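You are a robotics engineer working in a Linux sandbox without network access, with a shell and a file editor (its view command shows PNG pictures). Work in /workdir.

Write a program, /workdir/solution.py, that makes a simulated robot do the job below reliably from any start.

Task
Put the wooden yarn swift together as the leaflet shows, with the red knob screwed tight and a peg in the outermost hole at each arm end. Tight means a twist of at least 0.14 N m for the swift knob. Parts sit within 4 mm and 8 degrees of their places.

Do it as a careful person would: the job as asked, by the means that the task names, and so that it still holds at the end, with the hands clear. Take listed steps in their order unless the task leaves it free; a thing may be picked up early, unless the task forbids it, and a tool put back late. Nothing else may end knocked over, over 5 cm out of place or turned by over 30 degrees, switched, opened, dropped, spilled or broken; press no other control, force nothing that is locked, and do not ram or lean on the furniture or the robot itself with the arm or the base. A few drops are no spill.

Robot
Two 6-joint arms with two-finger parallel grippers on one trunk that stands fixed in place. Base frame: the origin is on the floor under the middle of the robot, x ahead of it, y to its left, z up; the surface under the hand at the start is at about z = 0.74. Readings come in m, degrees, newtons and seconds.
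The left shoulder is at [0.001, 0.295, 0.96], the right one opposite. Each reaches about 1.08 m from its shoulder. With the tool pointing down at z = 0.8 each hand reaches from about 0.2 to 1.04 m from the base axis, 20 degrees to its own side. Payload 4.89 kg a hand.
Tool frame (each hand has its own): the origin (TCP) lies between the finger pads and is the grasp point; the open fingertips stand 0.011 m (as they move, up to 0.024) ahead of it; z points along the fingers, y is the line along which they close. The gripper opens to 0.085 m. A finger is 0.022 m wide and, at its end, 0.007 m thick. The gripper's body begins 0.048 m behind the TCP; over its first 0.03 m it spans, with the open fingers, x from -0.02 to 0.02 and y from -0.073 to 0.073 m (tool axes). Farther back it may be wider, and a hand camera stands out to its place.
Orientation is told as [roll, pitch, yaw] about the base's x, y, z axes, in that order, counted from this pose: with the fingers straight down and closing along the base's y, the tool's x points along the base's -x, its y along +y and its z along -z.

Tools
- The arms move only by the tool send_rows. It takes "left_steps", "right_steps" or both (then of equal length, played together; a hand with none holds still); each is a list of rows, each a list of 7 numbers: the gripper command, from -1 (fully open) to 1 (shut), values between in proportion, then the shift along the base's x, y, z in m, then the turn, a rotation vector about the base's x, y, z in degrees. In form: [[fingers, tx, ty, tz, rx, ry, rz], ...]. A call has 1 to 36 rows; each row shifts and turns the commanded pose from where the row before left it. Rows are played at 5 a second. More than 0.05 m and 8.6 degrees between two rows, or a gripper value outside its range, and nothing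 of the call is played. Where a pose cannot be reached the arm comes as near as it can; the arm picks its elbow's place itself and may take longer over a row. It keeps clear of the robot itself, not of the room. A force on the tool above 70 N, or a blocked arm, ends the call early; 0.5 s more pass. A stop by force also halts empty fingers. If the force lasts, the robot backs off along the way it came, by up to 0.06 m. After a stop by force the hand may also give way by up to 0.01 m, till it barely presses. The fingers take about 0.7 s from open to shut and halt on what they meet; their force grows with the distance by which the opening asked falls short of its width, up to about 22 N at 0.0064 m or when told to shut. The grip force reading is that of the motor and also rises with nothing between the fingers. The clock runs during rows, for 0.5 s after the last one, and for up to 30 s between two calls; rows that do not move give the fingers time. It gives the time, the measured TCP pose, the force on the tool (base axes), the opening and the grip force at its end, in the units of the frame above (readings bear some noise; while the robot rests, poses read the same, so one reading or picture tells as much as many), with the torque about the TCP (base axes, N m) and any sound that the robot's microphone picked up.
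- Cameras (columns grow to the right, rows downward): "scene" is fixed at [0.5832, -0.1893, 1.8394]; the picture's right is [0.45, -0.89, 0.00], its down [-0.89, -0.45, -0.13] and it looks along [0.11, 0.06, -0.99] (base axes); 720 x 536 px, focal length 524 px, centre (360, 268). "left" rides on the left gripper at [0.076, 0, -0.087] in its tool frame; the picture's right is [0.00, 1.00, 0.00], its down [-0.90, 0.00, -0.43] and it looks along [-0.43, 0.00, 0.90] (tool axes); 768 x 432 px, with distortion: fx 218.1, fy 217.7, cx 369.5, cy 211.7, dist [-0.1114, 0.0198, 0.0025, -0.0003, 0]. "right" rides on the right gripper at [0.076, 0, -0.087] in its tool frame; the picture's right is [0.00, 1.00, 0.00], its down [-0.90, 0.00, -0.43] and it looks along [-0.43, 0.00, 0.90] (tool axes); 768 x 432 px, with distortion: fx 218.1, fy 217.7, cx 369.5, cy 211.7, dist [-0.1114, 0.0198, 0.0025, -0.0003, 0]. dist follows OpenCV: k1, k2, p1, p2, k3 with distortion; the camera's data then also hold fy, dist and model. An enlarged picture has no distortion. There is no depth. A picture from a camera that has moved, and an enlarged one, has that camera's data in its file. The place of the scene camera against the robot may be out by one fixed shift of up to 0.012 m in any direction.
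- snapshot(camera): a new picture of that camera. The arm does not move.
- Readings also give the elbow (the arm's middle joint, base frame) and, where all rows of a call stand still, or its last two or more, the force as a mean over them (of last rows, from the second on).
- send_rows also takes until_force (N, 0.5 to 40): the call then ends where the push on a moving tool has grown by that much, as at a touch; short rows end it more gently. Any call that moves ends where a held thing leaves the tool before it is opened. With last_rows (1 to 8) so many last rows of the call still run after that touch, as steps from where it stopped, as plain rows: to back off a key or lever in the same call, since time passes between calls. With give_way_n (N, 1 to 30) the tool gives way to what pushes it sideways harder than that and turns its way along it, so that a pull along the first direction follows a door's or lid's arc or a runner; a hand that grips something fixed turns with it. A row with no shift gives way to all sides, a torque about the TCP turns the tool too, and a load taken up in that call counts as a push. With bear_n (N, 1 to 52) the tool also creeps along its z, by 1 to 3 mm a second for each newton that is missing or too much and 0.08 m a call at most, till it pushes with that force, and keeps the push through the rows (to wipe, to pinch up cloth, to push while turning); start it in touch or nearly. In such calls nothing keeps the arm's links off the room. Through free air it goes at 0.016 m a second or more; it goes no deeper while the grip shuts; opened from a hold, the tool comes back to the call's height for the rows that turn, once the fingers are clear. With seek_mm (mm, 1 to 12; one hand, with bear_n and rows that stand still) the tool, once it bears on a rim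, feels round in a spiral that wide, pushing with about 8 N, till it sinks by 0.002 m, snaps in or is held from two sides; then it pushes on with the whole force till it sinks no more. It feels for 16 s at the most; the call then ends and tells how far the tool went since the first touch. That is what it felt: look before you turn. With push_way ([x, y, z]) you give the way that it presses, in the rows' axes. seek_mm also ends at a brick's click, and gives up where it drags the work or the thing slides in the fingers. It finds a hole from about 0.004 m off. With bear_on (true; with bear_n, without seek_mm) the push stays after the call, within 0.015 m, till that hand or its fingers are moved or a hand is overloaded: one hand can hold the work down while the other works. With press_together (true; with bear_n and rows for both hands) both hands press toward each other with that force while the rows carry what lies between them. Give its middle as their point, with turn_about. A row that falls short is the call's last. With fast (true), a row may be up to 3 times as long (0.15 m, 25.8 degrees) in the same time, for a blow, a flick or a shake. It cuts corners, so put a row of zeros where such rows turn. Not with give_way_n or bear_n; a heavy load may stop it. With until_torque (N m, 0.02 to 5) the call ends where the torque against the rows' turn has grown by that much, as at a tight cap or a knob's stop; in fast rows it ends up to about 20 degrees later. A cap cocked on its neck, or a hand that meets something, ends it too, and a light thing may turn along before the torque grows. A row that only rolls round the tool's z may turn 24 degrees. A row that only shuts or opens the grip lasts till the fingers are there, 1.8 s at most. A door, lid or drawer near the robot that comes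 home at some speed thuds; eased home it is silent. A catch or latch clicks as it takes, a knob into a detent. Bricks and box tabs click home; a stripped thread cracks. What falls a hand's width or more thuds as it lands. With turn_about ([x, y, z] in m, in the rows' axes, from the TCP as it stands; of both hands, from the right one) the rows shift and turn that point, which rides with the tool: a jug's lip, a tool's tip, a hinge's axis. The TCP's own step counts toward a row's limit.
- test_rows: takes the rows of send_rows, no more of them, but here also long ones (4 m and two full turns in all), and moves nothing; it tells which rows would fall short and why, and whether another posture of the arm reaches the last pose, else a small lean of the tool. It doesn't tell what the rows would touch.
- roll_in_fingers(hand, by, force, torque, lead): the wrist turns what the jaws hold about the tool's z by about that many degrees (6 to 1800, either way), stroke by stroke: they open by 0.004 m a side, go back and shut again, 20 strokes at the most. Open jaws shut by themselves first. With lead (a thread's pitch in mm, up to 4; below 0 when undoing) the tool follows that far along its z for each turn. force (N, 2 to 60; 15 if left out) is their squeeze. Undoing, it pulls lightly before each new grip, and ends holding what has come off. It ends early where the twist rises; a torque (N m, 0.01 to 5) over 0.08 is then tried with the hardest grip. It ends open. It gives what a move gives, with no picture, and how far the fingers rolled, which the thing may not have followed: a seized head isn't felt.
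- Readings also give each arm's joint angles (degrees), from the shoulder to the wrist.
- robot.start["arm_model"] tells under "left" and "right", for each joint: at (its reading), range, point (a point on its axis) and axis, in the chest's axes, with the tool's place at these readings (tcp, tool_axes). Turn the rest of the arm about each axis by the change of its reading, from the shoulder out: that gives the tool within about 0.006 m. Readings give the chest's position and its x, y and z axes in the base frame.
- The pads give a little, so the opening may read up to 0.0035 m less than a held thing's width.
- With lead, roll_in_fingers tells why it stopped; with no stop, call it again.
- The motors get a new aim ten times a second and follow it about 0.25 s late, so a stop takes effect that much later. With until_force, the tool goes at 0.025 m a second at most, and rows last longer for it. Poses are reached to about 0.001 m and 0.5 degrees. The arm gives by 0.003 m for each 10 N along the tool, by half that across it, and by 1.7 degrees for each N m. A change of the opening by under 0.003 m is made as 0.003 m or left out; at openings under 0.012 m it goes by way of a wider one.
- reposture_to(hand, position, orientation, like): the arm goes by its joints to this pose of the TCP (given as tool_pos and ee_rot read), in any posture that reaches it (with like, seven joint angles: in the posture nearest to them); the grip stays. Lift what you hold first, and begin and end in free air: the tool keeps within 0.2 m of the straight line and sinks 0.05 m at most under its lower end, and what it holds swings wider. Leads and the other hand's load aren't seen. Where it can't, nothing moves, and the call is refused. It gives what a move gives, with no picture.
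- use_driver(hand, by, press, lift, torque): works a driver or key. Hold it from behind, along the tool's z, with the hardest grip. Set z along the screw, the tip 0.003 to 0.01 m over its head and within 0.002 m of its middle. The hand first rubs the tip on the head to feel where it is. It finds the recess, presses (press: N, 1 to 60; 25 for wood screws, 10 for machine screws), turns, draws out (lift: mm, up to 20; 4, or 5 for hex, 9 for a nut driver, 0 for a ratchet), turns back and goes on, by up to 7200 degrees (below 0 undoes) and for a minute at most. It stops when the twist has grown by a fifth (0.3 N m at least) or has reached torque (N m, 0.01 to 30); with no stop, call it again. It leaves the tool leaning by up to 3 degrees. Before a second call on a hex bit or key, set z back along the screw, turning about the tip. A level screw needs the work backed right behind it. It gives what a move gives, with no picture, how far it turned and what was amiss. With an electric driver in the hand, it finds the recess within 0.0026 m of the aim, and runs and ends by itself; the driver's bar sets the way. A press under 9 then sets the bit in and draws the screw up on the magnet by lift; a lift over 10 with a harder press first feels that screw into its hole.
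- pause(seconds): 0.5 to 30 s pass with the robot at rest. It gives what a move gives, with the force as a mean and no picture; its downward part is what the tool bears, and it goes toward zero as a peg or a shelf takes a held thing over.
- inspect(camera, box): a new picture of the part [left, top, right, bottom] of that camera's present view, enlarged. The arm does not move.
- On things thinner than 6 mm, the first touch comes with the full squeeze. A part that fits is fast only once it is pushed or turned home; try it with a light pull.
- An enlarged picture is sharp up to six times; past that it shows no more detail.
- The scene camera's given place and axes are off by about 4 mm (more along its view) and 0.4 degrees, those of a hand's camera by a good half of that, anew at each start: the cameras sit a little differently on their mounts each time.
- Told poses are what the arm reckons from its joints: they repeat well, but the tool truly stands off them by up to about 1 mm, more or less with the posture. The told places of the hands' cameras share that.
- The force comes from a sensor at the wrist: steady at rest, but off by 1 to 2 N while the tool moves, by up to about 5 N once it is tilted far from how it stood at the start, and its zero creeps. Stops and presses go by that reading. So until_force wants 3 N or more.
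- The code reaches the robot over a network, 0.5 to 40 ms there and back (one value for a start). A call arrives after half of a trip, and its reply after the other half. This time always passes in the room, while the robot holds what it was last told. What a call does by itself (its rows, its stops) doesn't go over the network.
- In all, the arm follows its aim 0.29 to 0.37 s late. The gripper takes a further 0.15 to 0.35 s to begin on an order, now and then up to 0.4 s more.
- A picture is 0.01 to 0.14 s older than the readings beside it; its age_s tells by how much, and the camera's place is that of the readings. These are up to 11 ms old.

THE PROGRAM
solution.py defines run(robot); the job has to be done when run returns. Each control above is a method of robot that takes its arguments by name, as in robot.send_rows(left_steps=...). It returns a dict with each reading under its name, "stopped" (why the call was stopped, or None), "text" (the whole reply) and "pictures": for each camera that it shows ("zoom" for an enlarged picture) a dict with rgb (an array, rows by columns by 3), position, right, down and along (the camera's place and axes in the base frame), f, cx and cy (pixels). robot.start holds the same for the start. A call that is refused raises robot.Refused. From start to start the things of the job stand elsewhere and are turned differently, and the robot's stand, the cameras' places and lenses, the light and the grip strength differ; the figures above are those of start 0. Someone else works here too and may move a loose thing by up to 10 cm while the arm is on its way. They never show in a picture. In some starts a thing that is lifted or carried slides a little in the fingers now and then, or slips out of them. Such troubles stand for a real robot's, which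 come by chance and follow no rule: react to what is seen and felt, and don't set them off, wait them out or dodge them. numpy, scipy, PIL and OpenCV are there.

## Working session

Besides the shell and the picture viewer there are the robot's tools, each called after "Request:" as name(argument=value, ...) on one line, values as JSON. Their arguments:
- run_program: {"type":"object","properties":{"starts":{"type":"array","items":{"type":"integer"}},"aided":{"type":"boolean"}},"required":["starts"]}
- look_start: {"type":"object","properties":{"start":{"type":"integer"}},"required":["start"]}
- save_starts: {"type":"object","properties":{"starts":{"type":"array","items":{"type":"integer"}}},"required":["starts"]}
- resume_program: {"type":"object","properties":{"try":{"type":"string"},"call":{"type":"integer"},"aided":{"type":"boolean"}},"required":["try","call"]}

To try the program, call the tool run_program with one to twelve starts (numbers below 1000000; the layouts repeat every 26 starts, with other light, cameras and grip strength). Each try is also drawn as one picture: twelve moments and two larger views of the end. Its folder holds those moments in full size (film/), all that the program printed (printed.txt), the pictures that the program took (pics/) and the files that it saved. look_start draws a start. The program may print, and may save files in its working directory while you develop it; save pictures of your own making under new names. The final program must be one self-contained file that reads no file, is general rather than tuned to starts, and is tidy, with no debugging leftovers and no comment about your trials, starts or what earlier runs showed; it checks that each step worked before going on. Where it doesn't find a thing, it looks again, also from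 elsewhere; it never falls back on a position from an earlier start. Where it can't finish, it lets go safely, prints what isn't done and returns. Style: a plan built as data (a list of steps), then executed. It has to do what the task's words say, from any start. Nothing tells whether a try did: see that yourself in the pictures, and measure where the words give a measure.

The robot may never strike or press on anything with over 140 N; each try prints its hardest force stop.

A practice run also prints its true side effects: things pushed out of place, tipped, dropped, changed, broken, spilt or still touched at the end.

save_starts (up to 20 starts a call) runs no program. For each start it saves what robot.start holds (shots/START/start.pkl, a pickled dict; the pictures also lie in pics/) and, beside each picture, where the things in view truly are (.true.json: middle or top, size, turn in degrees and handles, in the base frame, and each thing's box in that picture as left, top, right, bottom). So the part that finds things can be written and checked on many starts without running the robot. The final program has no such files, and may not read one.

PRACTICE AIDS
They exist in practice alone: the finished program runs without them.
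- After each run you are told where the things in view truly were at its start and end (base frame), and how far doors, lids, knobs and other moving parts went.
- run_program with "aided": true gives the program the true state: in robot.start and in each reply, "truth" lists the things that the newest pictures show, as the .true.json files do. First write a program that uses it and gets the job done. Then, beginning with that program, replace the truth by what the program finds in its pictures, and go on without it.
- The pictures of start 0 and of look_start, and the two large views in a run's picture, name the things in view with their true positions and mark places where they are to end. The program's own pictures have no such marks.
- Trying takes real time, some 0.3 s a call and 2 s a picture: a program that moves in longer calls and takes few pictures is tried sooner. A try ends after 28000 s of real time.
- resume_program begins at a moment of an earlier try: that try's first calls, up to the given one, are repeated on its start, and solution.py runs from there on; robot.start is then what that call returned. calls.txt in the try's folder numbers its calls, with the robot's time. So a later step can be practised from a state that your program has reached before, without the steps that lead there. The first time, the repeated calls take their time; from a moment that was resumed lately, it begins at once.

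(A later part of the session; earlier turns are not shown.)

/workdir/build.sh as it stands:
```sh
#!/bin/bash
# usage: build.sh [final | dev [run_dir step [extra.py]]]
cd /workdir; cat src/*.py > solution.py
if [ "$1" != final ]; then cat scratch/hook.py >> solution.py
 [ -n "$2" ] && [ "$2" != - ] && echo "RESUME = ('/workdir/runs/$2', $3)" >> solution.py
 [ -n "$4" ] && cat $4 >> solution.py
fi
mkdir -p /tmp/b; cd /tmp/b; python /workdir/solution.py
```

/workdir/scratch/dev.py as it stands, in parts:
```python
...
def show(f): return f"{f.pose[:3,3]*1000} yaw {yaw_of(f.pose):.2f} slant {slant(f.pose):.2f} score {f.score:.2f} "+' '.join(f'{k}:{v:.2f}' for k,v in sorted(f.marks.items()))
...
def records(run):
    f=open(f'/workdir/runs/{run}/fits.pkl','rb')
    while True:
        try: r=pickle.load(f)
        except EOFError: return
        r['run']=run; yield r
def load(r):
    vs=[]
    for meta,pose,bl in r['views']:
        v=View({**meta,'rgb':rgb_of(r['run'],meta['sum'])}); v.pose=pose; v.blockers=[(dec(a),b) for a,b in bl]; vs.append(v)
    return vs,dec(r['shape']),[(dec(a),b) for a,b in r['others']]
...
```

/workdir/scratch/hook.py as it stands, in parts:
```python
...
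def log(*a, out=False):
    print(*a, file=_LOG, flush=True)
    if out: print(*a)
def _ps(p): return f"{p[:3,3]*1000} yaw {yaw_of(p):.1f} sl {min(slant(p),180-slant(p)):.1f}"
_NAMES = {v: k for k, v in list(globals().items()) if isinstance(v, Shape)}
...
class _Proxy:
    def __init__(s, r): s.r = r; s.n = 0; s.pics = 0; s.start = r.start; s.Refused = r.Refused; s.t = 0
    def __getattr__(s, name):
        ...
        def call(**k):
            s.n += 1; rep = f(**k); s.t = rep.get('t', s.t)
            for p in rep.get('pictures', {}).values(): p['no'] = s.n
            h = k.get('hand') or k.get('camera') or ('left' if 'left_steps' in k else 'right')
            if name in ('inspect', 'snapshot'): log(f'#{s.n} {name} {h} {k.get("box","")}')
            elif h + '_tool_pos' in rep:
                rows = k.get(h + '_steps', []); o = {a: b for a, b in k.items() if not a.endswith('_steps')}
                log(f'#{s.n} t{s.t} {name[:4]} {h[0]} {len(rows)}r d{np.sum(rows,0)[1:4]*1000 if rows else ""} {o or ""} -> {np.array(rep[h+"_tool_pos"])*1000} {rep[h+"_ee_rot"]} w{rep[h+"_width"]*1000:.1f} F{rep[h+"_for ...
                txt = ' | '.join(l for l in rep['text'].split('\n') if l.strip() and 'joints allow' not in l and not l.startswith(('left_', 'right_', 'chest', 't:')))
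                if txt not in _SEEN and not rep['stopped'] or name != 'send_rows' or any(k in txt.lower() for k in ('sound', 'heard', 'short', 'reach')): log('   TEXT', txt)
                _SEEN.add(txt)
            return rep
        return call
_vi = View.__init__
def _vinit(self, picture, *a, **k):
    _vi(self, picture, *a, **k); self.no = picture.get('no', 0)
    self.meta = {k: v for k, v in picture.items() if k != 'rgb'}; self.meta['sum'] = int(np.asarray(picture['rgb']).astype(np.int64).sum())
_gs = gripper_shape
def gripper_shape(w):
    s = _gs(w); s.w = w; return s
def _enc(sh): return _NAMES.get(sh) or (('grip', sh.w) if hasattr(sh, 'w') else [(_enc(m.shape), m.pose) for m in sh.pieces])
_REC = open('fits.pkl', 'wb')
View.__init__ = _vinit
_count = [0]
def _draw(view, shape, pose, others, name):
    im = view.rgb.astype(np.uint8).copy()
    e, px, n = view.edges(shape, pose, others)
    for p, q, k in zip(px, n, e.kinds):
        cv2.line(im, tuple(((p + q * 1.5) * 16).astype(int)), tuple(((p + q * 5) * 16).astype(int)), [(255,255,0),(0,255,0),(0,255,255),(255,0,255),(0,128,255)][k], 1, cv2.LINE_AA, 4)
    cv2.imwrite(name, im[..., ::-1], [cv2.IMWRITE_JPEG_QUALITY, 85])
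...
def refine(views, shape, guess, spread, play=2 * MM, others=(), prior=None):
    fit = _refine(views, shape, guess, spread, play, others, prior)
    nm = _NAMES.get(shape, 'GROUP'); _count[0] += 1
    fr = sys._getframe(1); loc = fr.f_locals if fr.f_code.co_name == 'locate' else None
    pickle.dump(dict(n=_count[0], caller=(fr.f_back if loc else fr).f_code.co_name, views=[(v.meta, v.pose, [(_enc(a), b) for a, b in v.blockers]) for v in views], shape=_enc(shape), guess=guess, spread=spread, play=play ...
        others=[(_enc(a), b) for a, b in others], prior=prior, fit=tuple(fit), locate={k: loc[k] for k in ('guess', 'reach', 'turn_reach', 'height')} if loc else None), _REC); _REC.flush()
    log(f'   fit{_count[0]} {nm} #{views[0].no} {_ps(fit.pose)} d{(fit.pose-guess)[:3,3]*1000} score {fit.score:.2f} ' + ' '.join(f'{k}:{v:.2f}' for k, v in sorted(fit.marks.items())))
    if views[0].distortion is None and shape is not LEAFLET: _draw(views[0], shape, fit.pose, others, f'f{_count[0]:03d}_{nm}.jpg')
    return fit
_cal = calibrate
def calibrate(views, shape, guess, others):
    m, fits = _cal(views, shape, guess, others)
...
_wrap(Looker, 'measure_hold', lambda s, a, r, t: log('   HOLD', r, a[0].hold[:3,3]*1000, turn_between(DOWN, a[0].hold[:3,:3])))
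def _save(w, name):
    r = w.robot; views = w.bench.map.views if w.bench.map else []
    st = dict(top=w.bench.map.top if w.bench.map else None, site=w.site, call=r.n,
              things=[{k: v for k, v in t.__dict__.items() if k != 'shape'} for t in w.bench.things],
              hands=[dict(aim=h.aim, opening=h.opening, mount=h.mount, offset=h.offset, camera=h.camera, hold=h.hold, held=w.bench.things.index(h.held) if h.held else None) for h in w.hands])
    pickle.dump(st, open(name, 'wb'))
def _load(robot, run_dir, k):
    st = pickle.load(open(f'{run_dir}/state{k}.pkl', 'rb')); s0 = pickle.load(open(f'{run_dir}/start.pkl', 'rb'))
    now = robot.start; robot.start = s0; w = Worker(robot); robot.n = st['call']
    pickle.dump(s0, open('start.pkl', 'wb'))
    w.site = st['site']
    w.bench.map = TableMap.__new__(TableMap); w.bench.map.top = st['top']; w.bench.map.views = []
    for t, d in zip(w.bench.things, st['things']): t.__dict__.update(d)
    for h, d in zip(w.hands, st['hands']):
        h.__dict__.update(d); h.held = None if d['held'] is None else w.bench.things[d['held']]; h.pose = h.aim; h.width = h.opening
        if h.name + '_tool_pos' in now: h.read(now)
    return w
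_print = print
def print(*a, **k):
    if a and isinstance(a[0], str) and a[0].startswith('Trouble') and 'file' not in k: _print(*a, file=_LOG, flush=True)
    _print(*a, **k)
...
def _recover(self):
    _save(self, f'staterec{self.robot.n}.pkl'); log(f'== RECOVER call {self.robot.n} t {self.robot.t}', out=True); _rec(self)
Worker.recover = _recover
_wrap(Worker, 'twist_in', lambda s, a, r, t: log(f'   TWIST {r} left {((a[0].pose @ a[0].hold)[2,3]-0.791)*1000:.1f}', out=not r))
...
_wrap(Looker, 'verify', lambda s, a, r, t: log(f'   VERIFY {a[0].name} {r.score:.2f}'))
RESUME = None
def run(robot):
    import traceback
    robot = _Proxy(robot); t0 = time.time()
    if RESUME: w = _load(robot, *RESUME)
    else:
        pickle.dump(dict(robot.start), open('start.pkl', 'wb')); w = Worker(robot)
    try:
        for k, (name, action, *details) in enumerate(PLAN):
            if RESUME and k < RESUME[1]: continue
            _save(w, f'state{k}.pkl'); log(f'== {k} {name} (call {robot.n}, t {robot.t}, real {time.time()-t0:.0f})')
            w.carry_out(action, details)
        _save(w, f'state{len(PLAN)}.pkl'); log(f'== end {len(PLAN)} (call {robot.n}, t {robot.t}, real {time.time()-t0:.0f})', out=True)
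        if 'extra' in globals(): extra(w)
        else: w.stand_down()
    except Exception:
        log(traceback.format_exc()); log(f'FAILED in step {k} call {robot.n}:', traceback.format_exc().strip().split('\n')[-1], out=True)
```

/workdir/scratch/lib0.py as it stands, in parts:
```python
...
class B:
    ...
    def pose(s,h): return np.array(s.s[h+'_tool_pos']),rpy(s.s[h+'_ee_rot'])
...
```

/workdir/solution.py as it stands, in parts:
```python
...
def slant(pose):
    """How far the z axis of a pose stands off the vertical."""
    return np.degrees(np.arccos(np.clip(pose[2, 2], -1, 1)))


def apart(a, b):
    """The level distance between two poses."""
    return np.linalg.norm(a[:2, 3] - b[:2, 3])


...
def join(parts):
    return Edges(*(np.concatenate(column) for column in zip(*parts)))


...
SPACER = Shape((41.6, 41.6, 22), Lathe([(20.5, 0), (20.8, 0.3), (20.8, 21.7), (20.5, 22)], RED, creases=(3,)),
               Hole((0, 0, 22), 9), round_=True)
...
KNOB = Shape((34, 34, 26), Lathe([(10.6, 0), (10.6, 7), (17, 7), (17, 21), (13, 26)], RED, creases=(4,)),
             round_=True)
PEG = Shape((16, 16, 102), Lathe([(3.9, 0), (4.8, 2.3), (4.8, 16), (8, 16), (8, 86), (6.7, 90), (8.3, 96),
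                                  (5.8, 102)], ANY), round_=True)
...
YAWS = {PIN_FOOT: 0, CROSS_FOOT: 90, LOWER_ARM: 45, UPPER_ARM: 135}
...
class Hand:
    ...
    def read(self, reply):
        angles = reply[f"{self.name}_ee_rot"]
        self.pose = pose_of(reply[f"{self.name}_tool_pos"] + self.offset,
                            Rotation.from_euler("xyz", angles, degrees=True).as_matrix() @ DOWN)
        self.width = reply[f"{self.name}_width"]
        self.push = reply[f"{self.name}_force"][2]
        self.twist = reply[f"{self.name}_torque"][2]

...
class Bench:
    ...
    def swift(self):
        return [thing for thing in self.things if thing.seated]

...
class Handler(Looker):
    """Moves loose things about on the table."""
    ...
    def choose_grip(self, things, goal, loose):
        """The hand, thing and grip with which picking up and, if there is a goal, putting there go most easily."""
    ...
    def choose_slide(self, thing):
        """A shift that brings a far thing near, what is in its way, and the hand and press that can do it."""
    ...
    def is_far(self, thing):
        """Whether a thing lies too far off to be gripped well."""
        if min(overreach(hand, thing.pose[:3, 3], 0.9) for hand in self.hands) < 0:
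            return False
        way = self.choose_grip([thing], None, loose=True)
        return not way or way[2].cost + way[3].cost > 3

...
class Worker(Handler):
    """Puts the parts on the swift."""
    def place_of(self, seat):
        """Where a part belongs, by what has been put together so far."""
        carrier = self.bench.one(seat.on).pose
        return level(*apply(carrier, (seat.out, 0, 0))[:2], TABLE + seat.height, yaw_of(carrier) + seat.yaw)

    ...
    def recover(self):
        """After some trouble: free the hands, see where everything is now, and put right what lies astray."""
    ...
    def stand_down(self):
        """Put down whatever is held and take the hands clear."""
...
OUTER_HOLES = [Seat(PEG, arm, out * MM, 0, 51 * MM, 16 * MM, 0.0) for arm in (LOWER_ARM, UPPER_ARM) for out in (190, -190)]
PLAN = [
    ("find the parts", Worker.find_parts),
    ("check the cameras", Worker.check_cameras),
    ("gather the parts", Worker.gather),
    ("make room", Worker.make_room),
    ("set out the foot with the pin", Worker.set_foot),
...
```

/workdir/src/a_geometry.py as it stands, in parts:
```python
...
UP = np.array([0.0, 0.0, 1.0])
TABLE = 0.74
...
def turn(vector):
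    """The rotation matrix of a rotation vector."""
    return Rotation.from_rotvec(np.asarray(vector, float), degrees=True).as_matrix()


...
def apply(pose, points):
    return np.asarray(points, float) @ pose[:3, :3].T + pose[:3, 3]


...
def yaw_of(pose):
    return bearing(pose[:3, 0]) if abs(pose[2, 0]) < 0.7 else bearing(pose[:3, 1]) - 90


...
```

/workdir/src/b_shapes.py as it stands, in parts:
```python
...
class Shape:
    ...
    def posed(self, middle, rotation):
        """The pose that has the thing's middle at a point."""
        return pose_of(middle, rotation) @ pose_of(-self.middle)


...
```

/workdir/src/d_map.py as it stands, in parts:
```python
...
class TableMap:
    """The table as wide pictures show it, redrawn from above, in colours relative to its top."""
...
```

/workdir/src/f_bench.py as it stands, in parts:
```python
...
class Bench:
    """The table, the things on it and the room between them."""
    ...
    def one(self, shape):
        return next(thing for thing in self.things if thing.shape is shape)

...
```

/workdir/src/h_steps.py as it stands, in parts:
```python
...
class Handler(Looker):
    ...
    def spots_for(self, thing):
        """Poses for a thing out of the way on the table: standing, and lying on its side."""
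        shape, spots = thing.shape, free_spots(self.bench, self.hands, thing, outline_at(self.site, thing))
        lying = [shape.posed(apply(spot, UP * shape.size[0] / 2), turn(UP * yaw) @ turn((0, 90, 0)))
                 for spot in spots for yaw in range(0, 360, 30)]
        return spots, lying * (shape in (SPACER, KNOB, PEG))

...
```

```bash
cd /workdir; python - <<'E'
s=open('scratch/hook.py').read()
def rep(a,b):
    global s
    assert a in s,a
    s=s.replace(a,b)
rep("s.Refused = r.Refused; s.t = 0","s.Refused = r.Refused; s.t = 0; s.drop = None; s.step = 0")
rep('''            return rep
        return call
''','''            return rep
        def dropping(**k):
            key = s.drop and s.drop['hand'].name + '_steps'
            if not s.drop or key not in k: return call(**k)
            if not s.drop['hand'].held: s.drop = None; return call(**k)
            if s.drop['skip'] > 0: s.drop['skip'] -= 1; return call(**k)
            d, s.drop = s.drop, None
            rows = k[key]; n = int(d['share'] * len(rows)); g = 1 - 2 * (d['hand'].width + 0.016) / 0.085
            log(f"   INJECT drop of {d['hand'].held.name} at row {n} of {len(rows)}", out=True)
            call(**{key: (rows[:n] + [[g, *r[1:]] for r in rows[n:n + 4]] + [[g, 0, 0, 0, 0, 0, 0]] * 3)[:36]}, **{a: b for a, b in k.items() if a == 'until_force'})
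            call(**{key: [[g, 0, 0, 0, 0, 0, 0]]})
            rep = call(**{key: [[1, 0, 0, 0, 0, 0, 0]]}); rep['stopped'] = 'injected'
            return rep
        return dropping if name == 'send_rows' else call
''')
rep('''    nm = _NAMES.get(shape, 'GROUP'); _count[0] += 1
''','''    if sys._getframe(1).f_code.co_name == 'locate_fallen': return fit
    nm = _NAMES.get(shape, 'GROUP'); _count[0] += 1
''')
rep('''_cal = calibrate
''','''_lf = locate_fallen; _SEEKS = open('seeks.pkl', 'wb')
def locate_fallen(views, shape, guess, reach, others):
    t = time.process_time(); fit = _lf(views, shape, guess, reach, others); _count[0] += 1; nm = _NAMES[shape]
    pickle.dump(dict(n=_count[0], views=[(v.meta, v.pose, [(_enc(a), b) for a, b in v.blockers]) for v in views], shape=nm, guess=guess, reach=reach, others=[(_enc(a), b) for a, b in others], fit=tuple(fit)), _SEEKS); _SEEKS.flush()
    log(f'   SEEK{_count[0]} {nm} guess {guess[:2,3]*1000} -> ' + (f'{_ps(fit.pose)} tilt {slant(fit.pose):.0f} score {fit.score:.2f}' if fit.pose is not None else 'none'), f'{time.process_time()-t:.0f}s', out=True)
    for i, v in enumerate(views): _draw(v, shape, guess if fit.pose is None else fit.pose, others, f's{_count[0]:03d}_{i}_{nm}.jpg')
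    return fit
_cal = calibrate
''')
rep("st = dict(top=","st = dict(step=r.step, top=")
rep("things=[{k: v for k, v in t.__dict__.items() if k != 'shape'} for t in w.bench.things]","things=[{k: _SEATS.index(v) if k == 'seat' and v else v for k, v in t.__dict__.items() if k != 'shape'} for t in w.bench.things]")
rep("def _save(w, name):","_SEATS = [p[2] for p in PLAN if len(p) > 2 and isinstance(p[2], Seat)] + OUTER_HOLES\ndef _save(w, name):")
rep("    for t, d in zip(w.bench.things, st['things']): t.__dict__.update(d)\n","""    for t, d in zip(w.bench.things, st['things']):
        t.__dict__.update(d); t.seat = None if t.seat is None else _SEATS[t.seat]
        if not isinstance(t.taken_from, list): t.taken_from = []
    robot.step = st.get('step', k) if isinstance(k, str) else k
""")
rep("            if RESUME and k < RESUME[1]: continue\n","""            if k < robot.step: continue
            robot.step = k
            if RESUME and isinstance(RESUME[1], str) and not _DONE:
                def action(w, *d, inner=action):
                    if not _DONE: _DONE.append(1); w.recover()
                    return inner(w, *d)
            if 'before' in globals() and before(w, k) == 'stop': break
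""")
rep("RESUME = None\n","RESUME = None; _DONE = []\n")
rep("""out=True)
        if 'extra'""","""out=True)
        if 'extra'""")
s=s.rstrip('\n')+"\n        w.stand_down()\n"
open('scratch/hook.py','w').write(s)
E
cat > scratch/x_drops.py <<'E'
# injected drops: GROUPS = list of (steps with a drop, last step)
GROUPS = [((4, 5, 6, 7, 8, 9), 9), ((4, 5, 6, 7, 8, 9), 9), ((10, 11, 13, 14, 15, 16), 16)]
_S = {}
def before(w, k):
    if not _S:
        seed = int(abs(w.hands[0].base[0] * 1e6 + w.hands[1].lens.focal[0] * 1e3 + w.hands[0].lens.centre[0] * 1e4)) % 100000
        _S['rng'] = np.random.default_rng(seed); _S['group'] = GROUPS[seed % len(GROUPS)]; log('GROUP', _S['group'], out=True)
    if k > _S['group'][1]: return 'stop'
    _S['armed'] = k in _S['group'][0] and not (RESUME and isinstance(RESUME[1], str) and not _DONE)
_take = Handler.take
def take(self, hand, thing, grip, stance):
    _take(self, hand, thing, grip, stance)
    if _S.get('armed'):
        _S['armed'] = False; r = _S['rng']
        skip = int(r.choice([0, 1, 2, 4], p=[0.65, 0.2, 0.1, 0.05]))
        self.robot.drop = dict(hand=hand, skip=skip, share=r.uniform(0.1, 0.95))
Handler.take = take
E
./build.sh dev - 0 /workdir/scratch/x_drops.py; tail -5 solution.py; cat > scratch/t17.py <<'E'
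# offline: do grips/rooms still come out with the link model
exec(open('/workdir/scratch/dev.py').read())
class R: pass
for run in sys.argv[1:]:
    r=R(); r.start=pickle.load(open(run+'/start.pkl','rb')); w=Worker(r); out=[]
    for k in (2,5,6,7,8,9,10,11,13,14,15,16):
        try: st=pickle.load(open(f'{run}/state{k}.pkl','rb'))
        except FileNotFoundError: break
        for t,d in zip(w.bench.things,st['things']): t.__dict__.update(d)
        w.site=st['site']; t0=time.time()
        if k==2:
            for t in w.bench.things:
                if t.shape in (SPACER,KNOB) and w.is_far(t):
                    way=w.choose_grip([t],None,True); out.append(f'{t.name}:{way[2].cost:.1f}+{way[3].cost:.1f}' if way else t.name+':NONE')
                if t.shape in YAWS and w.is_far(t):
                    try: s=w.choose_slide(t); out.append(f'slide:{s[3].cost:.1f}')
                    except Trouble: out.append('slide:NONE')
            continue
        seat=PLAN[k][2]
        if k>12:
            pegs=[t.pose for t in w.bench.swift() if t.shape is PEG]
            free=[s for s in seat if all(apart(w.place_of(s),p)>0.05 for p in pegs)]
            seat=max(free,key=lambda s:w.place_of(s)[0,3]-sum(o.on is s.on for o in free))
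        things=[t for t in w.bench.things if t.shape is seat.shape and not t.seated]
        way=w.choose_grip(things,w.place_of(seat),False)
        out.append(f'{k}:{way[2].cost:.1f}' if way else f'{k}:NONE')
    print(run,' '.join(out))
E
python scratch/t17.py runs/039_* runs/040_*
```

```text
    if _S.get('armed'):
        _S['armed'] = False; r = _S['rng']
        skip = int(r.choice([0, 1, 2, 4], p=[0.65, 0.2, 0.1, 0.05]))
        self.robot.drop = dict(hand=hand, skip=skip, share=r.uniform(0.1, 0.95))
Handler.take = take
runs/039_start0 slide:0.9 5:0.0 6:0.8 7:0.0 8:1.0 9:0.0 10:0.0 11:0.0 13:1.5 14:0.0 15:0.0 16:0.0
runs/039_start1 slide:1.6 5:0.0 6:0.0 7:0.0 8:0.0 9:0.0 10:0.0 11:0.0 13:0.8 14:0.0 15:0.0 16:0.0
runs/039_start10 5:0.0 6:0.0 7:0.0 8:0.0 9:0.0 10:0.0 11:0.0 13:0.8 14:0.0 15:0.0 16:0.0
runs/039_start11 5:0.0 6:0.0 7:0.0 8:1.0 9:0.0 10:0.0 11:0.0 13:1.5 14:0.0 15:0.0 16:0.0
runs/039_start12 slide:2.2 5:0.0 6:0.0 7:0.0 8:0.0 9:0.0 10:0.0 11:0.0 13:2.9 14:0.0 15:2.2 16:0.0
runs/039_start2 5:0.0 6:2.9 7:0.0 8:0.0 9:0.0 10:0.0 11:0.0 13:0.8 14:0.0 15:0.0 16:0.0
runs/039_start3 slide:1.6 5:0.0 6:0.0 7:0.0 8:0.0 9:0.0 10:0.0 11:0.0 13:0.8 14:0.0 15:0.0 16:0.0
runs/039_start5 5:0.0 6:0.0 7:0.0 8:0.0 9:0.0 10:0.0 11:0.0 13:0.8 14:0.0 15:0.8 16:0.0
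runs/039_start6 slide:0.9 slide:1.9 5:0.0 6:0.0 7:0.0 8:0.0 9:0.0 10:0.0 11:0.0 13:0.0 14:0.0 15:2.2 16:0.0
runs/039_start7 spacer:4.6+5.4 5:0.0 6:2.2 7:0.0 8:0.0 9:0.0 10:0.0 11:0.0 13:0.8 14:0.0 15:0.8 16:0.0
runs/039_start8 slide:1.6 5:0.0 6:0.0 7:0.0 8:0.0 9:0.0 10:0.0 11:0.0 13:2.9 14:0.8 15:0.8 16:1.5
runs/039_start9 
runs/040_start13 5:0.0 6:0.0 7:0.0 8:0.0 9:0.0
runs/040_start14 5:0.0 6:0.0 7:0.0 8:0.0 9:0.0 10:0.0 11:0.0 13:2.2 14:0.0 15:1.5 16:0.0
runs/040_start15 slide:0.9 5:0.0 6:0.0 7:0.0 8:0.0 9:0.0 10:0.0 11:0.0 13:1.5 14:0.0 15:2.2 16:0.0
runs/040_start16 5:1.0 6:0.0 7:0.0 8:0.0 9:0.0 10:0.0 11:0.0 13:0.0 14:0.0 15:1.5 16:0.0
runs/040_start17 slide:0.9 5:0.0 6:0.8 7:0.0 8:0.0 9:0.0 10:0.0 11:0.0 13:0.8 14:0.0 15:0.8 16:0.0
runs/040_start18 slide:1.6 5:0.0 6:0.0 7:0.0 8:0.0 9:0.0 10:0.0 11:0.0 13:2.2 14:0.0 15:1.5 16:0.0
runs/040_start19 slide:0.9 5:0.0 6:0.0 7:0.0 8:0.0 9:0.0 10:0.0 11:0.0 13:1.5 14:0.0 15:0.0 16:0.0
runs/040_start20 slide:1.6 5:0.0 6:0.0 7:0.0 8:0.0 9:0.0 10:0.0 11:0.0 13:2.9 14:0.0 15:1.5 16:0.0
runs/040_start21 slide:0.9 5:0.0 6:0.0 7:0.0 8:0.0 9:0.0 10:0.0 11:0.0 13:2.2 14:0.0 15:2.2 16:0.0
runs/040_start22 5:0.0 6:0.0 7:0.0 8:0.0 9:0.0 10:0.0 11:0.0 13:0.0 14:0.0 15:1.5 16:0.0
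runs/040_start7 spacer:4.6+5.4
runs/040_start9 slide:2.8 5:0.0 6:0.0 7:0.0 8:0.0 9:0.0 10:0.0 11:0.0 13:2.9 14:0.8 15:1.5 16:1.5
```

```bash
cd /workdir; cat > scratch/t18.py <<'E'
exec(open('/workdir/scratch/dev.py').read())
seen=set()
for r in records('040_start15'):
    if r['caller']=='verify' and len(r['views'])==1 and r['views'][0][0].get('dist') is None and r['shape'] in ('KNOB','SPACER','CROSS_FOOT') and r['shape'] not in seen and r['fit'][1]>0.7:
        seen.add(r['shape']); vs,sh,ot=load(r); t=time.time()
        f=locate_fallen(vs,sh,r['fit'][0],0.02,ot); print(r['shape'],r['fit'][0][:3,3]*1000,show(f) if f.pose is not None else None,time.time()-t)
b=Bench(); 
p=PEG.posed((0.7,0,TABLE+0.008),turn((0,0,30))@turn((0,90,0)))
class R: start=pickle.load(open('/workdir/runs/040_start15/start.pkl','rb'))
w=Worker(R); st=pickle.load(open('/workdir/runs/040_start15/state13.pkl','rb'))
for t,d in zip(w.bench.things,st['things']): t.__dict__.update(d)
w.site=st['site']; w.bench.map=TableMap.__new__(TableMap); w.bench.map.top=st['top']; print(w.site[:3,3],st['top'])
for thing,goal in ((w.bench.things[-1],w.place_of(OUTER_HOLES[0])),(w.bench.one(KNOB),None)):
  thing.racked=thing.seated=False; spots,lying=w.spots_for(thing); print(thing.name,spots[0][:3,3])
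  for p in lying[:12]:
    thing.pose=p; t=time.time(); way=w.choose_grip([thing],spots[0] if goal is None else goal,False)
    print(round(yaw_of(p)),(way[0].name,round(way[2].cost,1),round(way[3].cost,1),round(180-slant(way[3].pose@way[2].tool)),round(180-slant(way[2].tool)),apply(way[2].tool,UP*0.024)*1000) if way else None,round(time.time()-t,1))
E
python scratch/t18.py
```

```text
CROSS_FOOT [933.91  69.98 744.48] [921.46  72.54 777.6 ] yaw 70.44 slant 42.08 score 0.62 end:0.46 hole:0.22 notch:1.00 side:0.82 0.6162340641021729
KNOB [843.15 234.08 740.2 ] [846.37 235.57 733.24] yaw 0.07 slant 0.00 score 0.81 body:0.81 1.5241198539733887
SPACER [707.33 -28.83 742.54] [706.28 -26.62 747.71] yaw 0.11 slant 0.00 score 0.91 body:0.83 hole:1.00 1.255610466003418
[ 0.79 -0.07  0.74] (np.float64(0.565), np.float64(-0.7625000000000001), np.float64(0.44499999999999995))
peg [ 0.73 -0.58  0.74]
0 ('right', 3.2, np.float64(0.0), 35, 55, array([ 1.27,  0.  , 69.11])) 0.2
30 ('right', 3.2, np.float64(0.1), 35, 55, array([ 1.27,  0.  , 69.11])) 0.2
60 ('right', 3.2, np.float64(0.3), 35, 55, array([ 1.27,  0.  , 69.11])) 0.2
90 ('right', 3.2, np.float64(0.7), 35, 55, array([ 1.27,  0.  , 69.11])) 0.2
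-240 ('right', 3.2, np.float64(0.1), 35, 55, array([ 1.27, -0.  , 69.11])) 0.2
-210 ('right', 3.2, np.float64(0.0), 35, 55, array([ 1.27, -0.  , 69.11])) 0.1
-180 ('right', 3.2, np.float64(0.1), 35, 55, array([ 1.27, -0.  , 69.11])) 0.2
-150 ('right', 3.2, np.float64(0.3), 35, 55, array([ 1.27,  0.  , 69.11])) 0.2
-120 ('right', 3.2, np.float64(0.4), 35, 55, array([ 1.27,  0.  , 69.11])) 0.2
-90 ('right', 3.2, np.float64(0.2), 35, 55, array([ 1.27,  0.  , 69.11])) 0.2
-60 ('right', 3.2, np.float64(0.0), 35, 55, array([ 1.27, -0.  , 69.11])) 0.2
-30 ('right', 3.2, np.float64(0.0), 35, 55, array([ 1.27,  0.  , 69.11])) 0.1
knob [0.66 0.11 0.74]
0 ('left', 2.9, np.float64(2.0), 35, 55, array([ 6.37,  0.  , 10.54])) 1.2
30 ('left', 2.9, np.float64(1.5), 35, 55, array([ 6.37,  0.  , 10.54])) 1.1
60 ('left', 2.9, np.float64(1.0), 35, 55, array([ 6.37,  0.  , 10.54])) 1.1
90 ('left', 2.9, np.float64(0.5), 35, 55, array([ 6.37,  0.  , 10.54])) 0.8
-240 ('left', 2.9, np.float64(0.2), 35, 55, array([ 6.37,  0.  , 10.54])) 0.8
-210 ('left', 2.9, np.float64(0.0), 35, 55, array([ 6.37,  0.  , 10.54])) 0.8
-180 None 0.3
-150 None 0.2
-120 None 0.9
-90 None 0.9
-60 None 0.4
-30 ('right', 2.9, np.float64(2.1), 35, 55, array([ 6.37, -0.  , 10.54])) 1.9
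```

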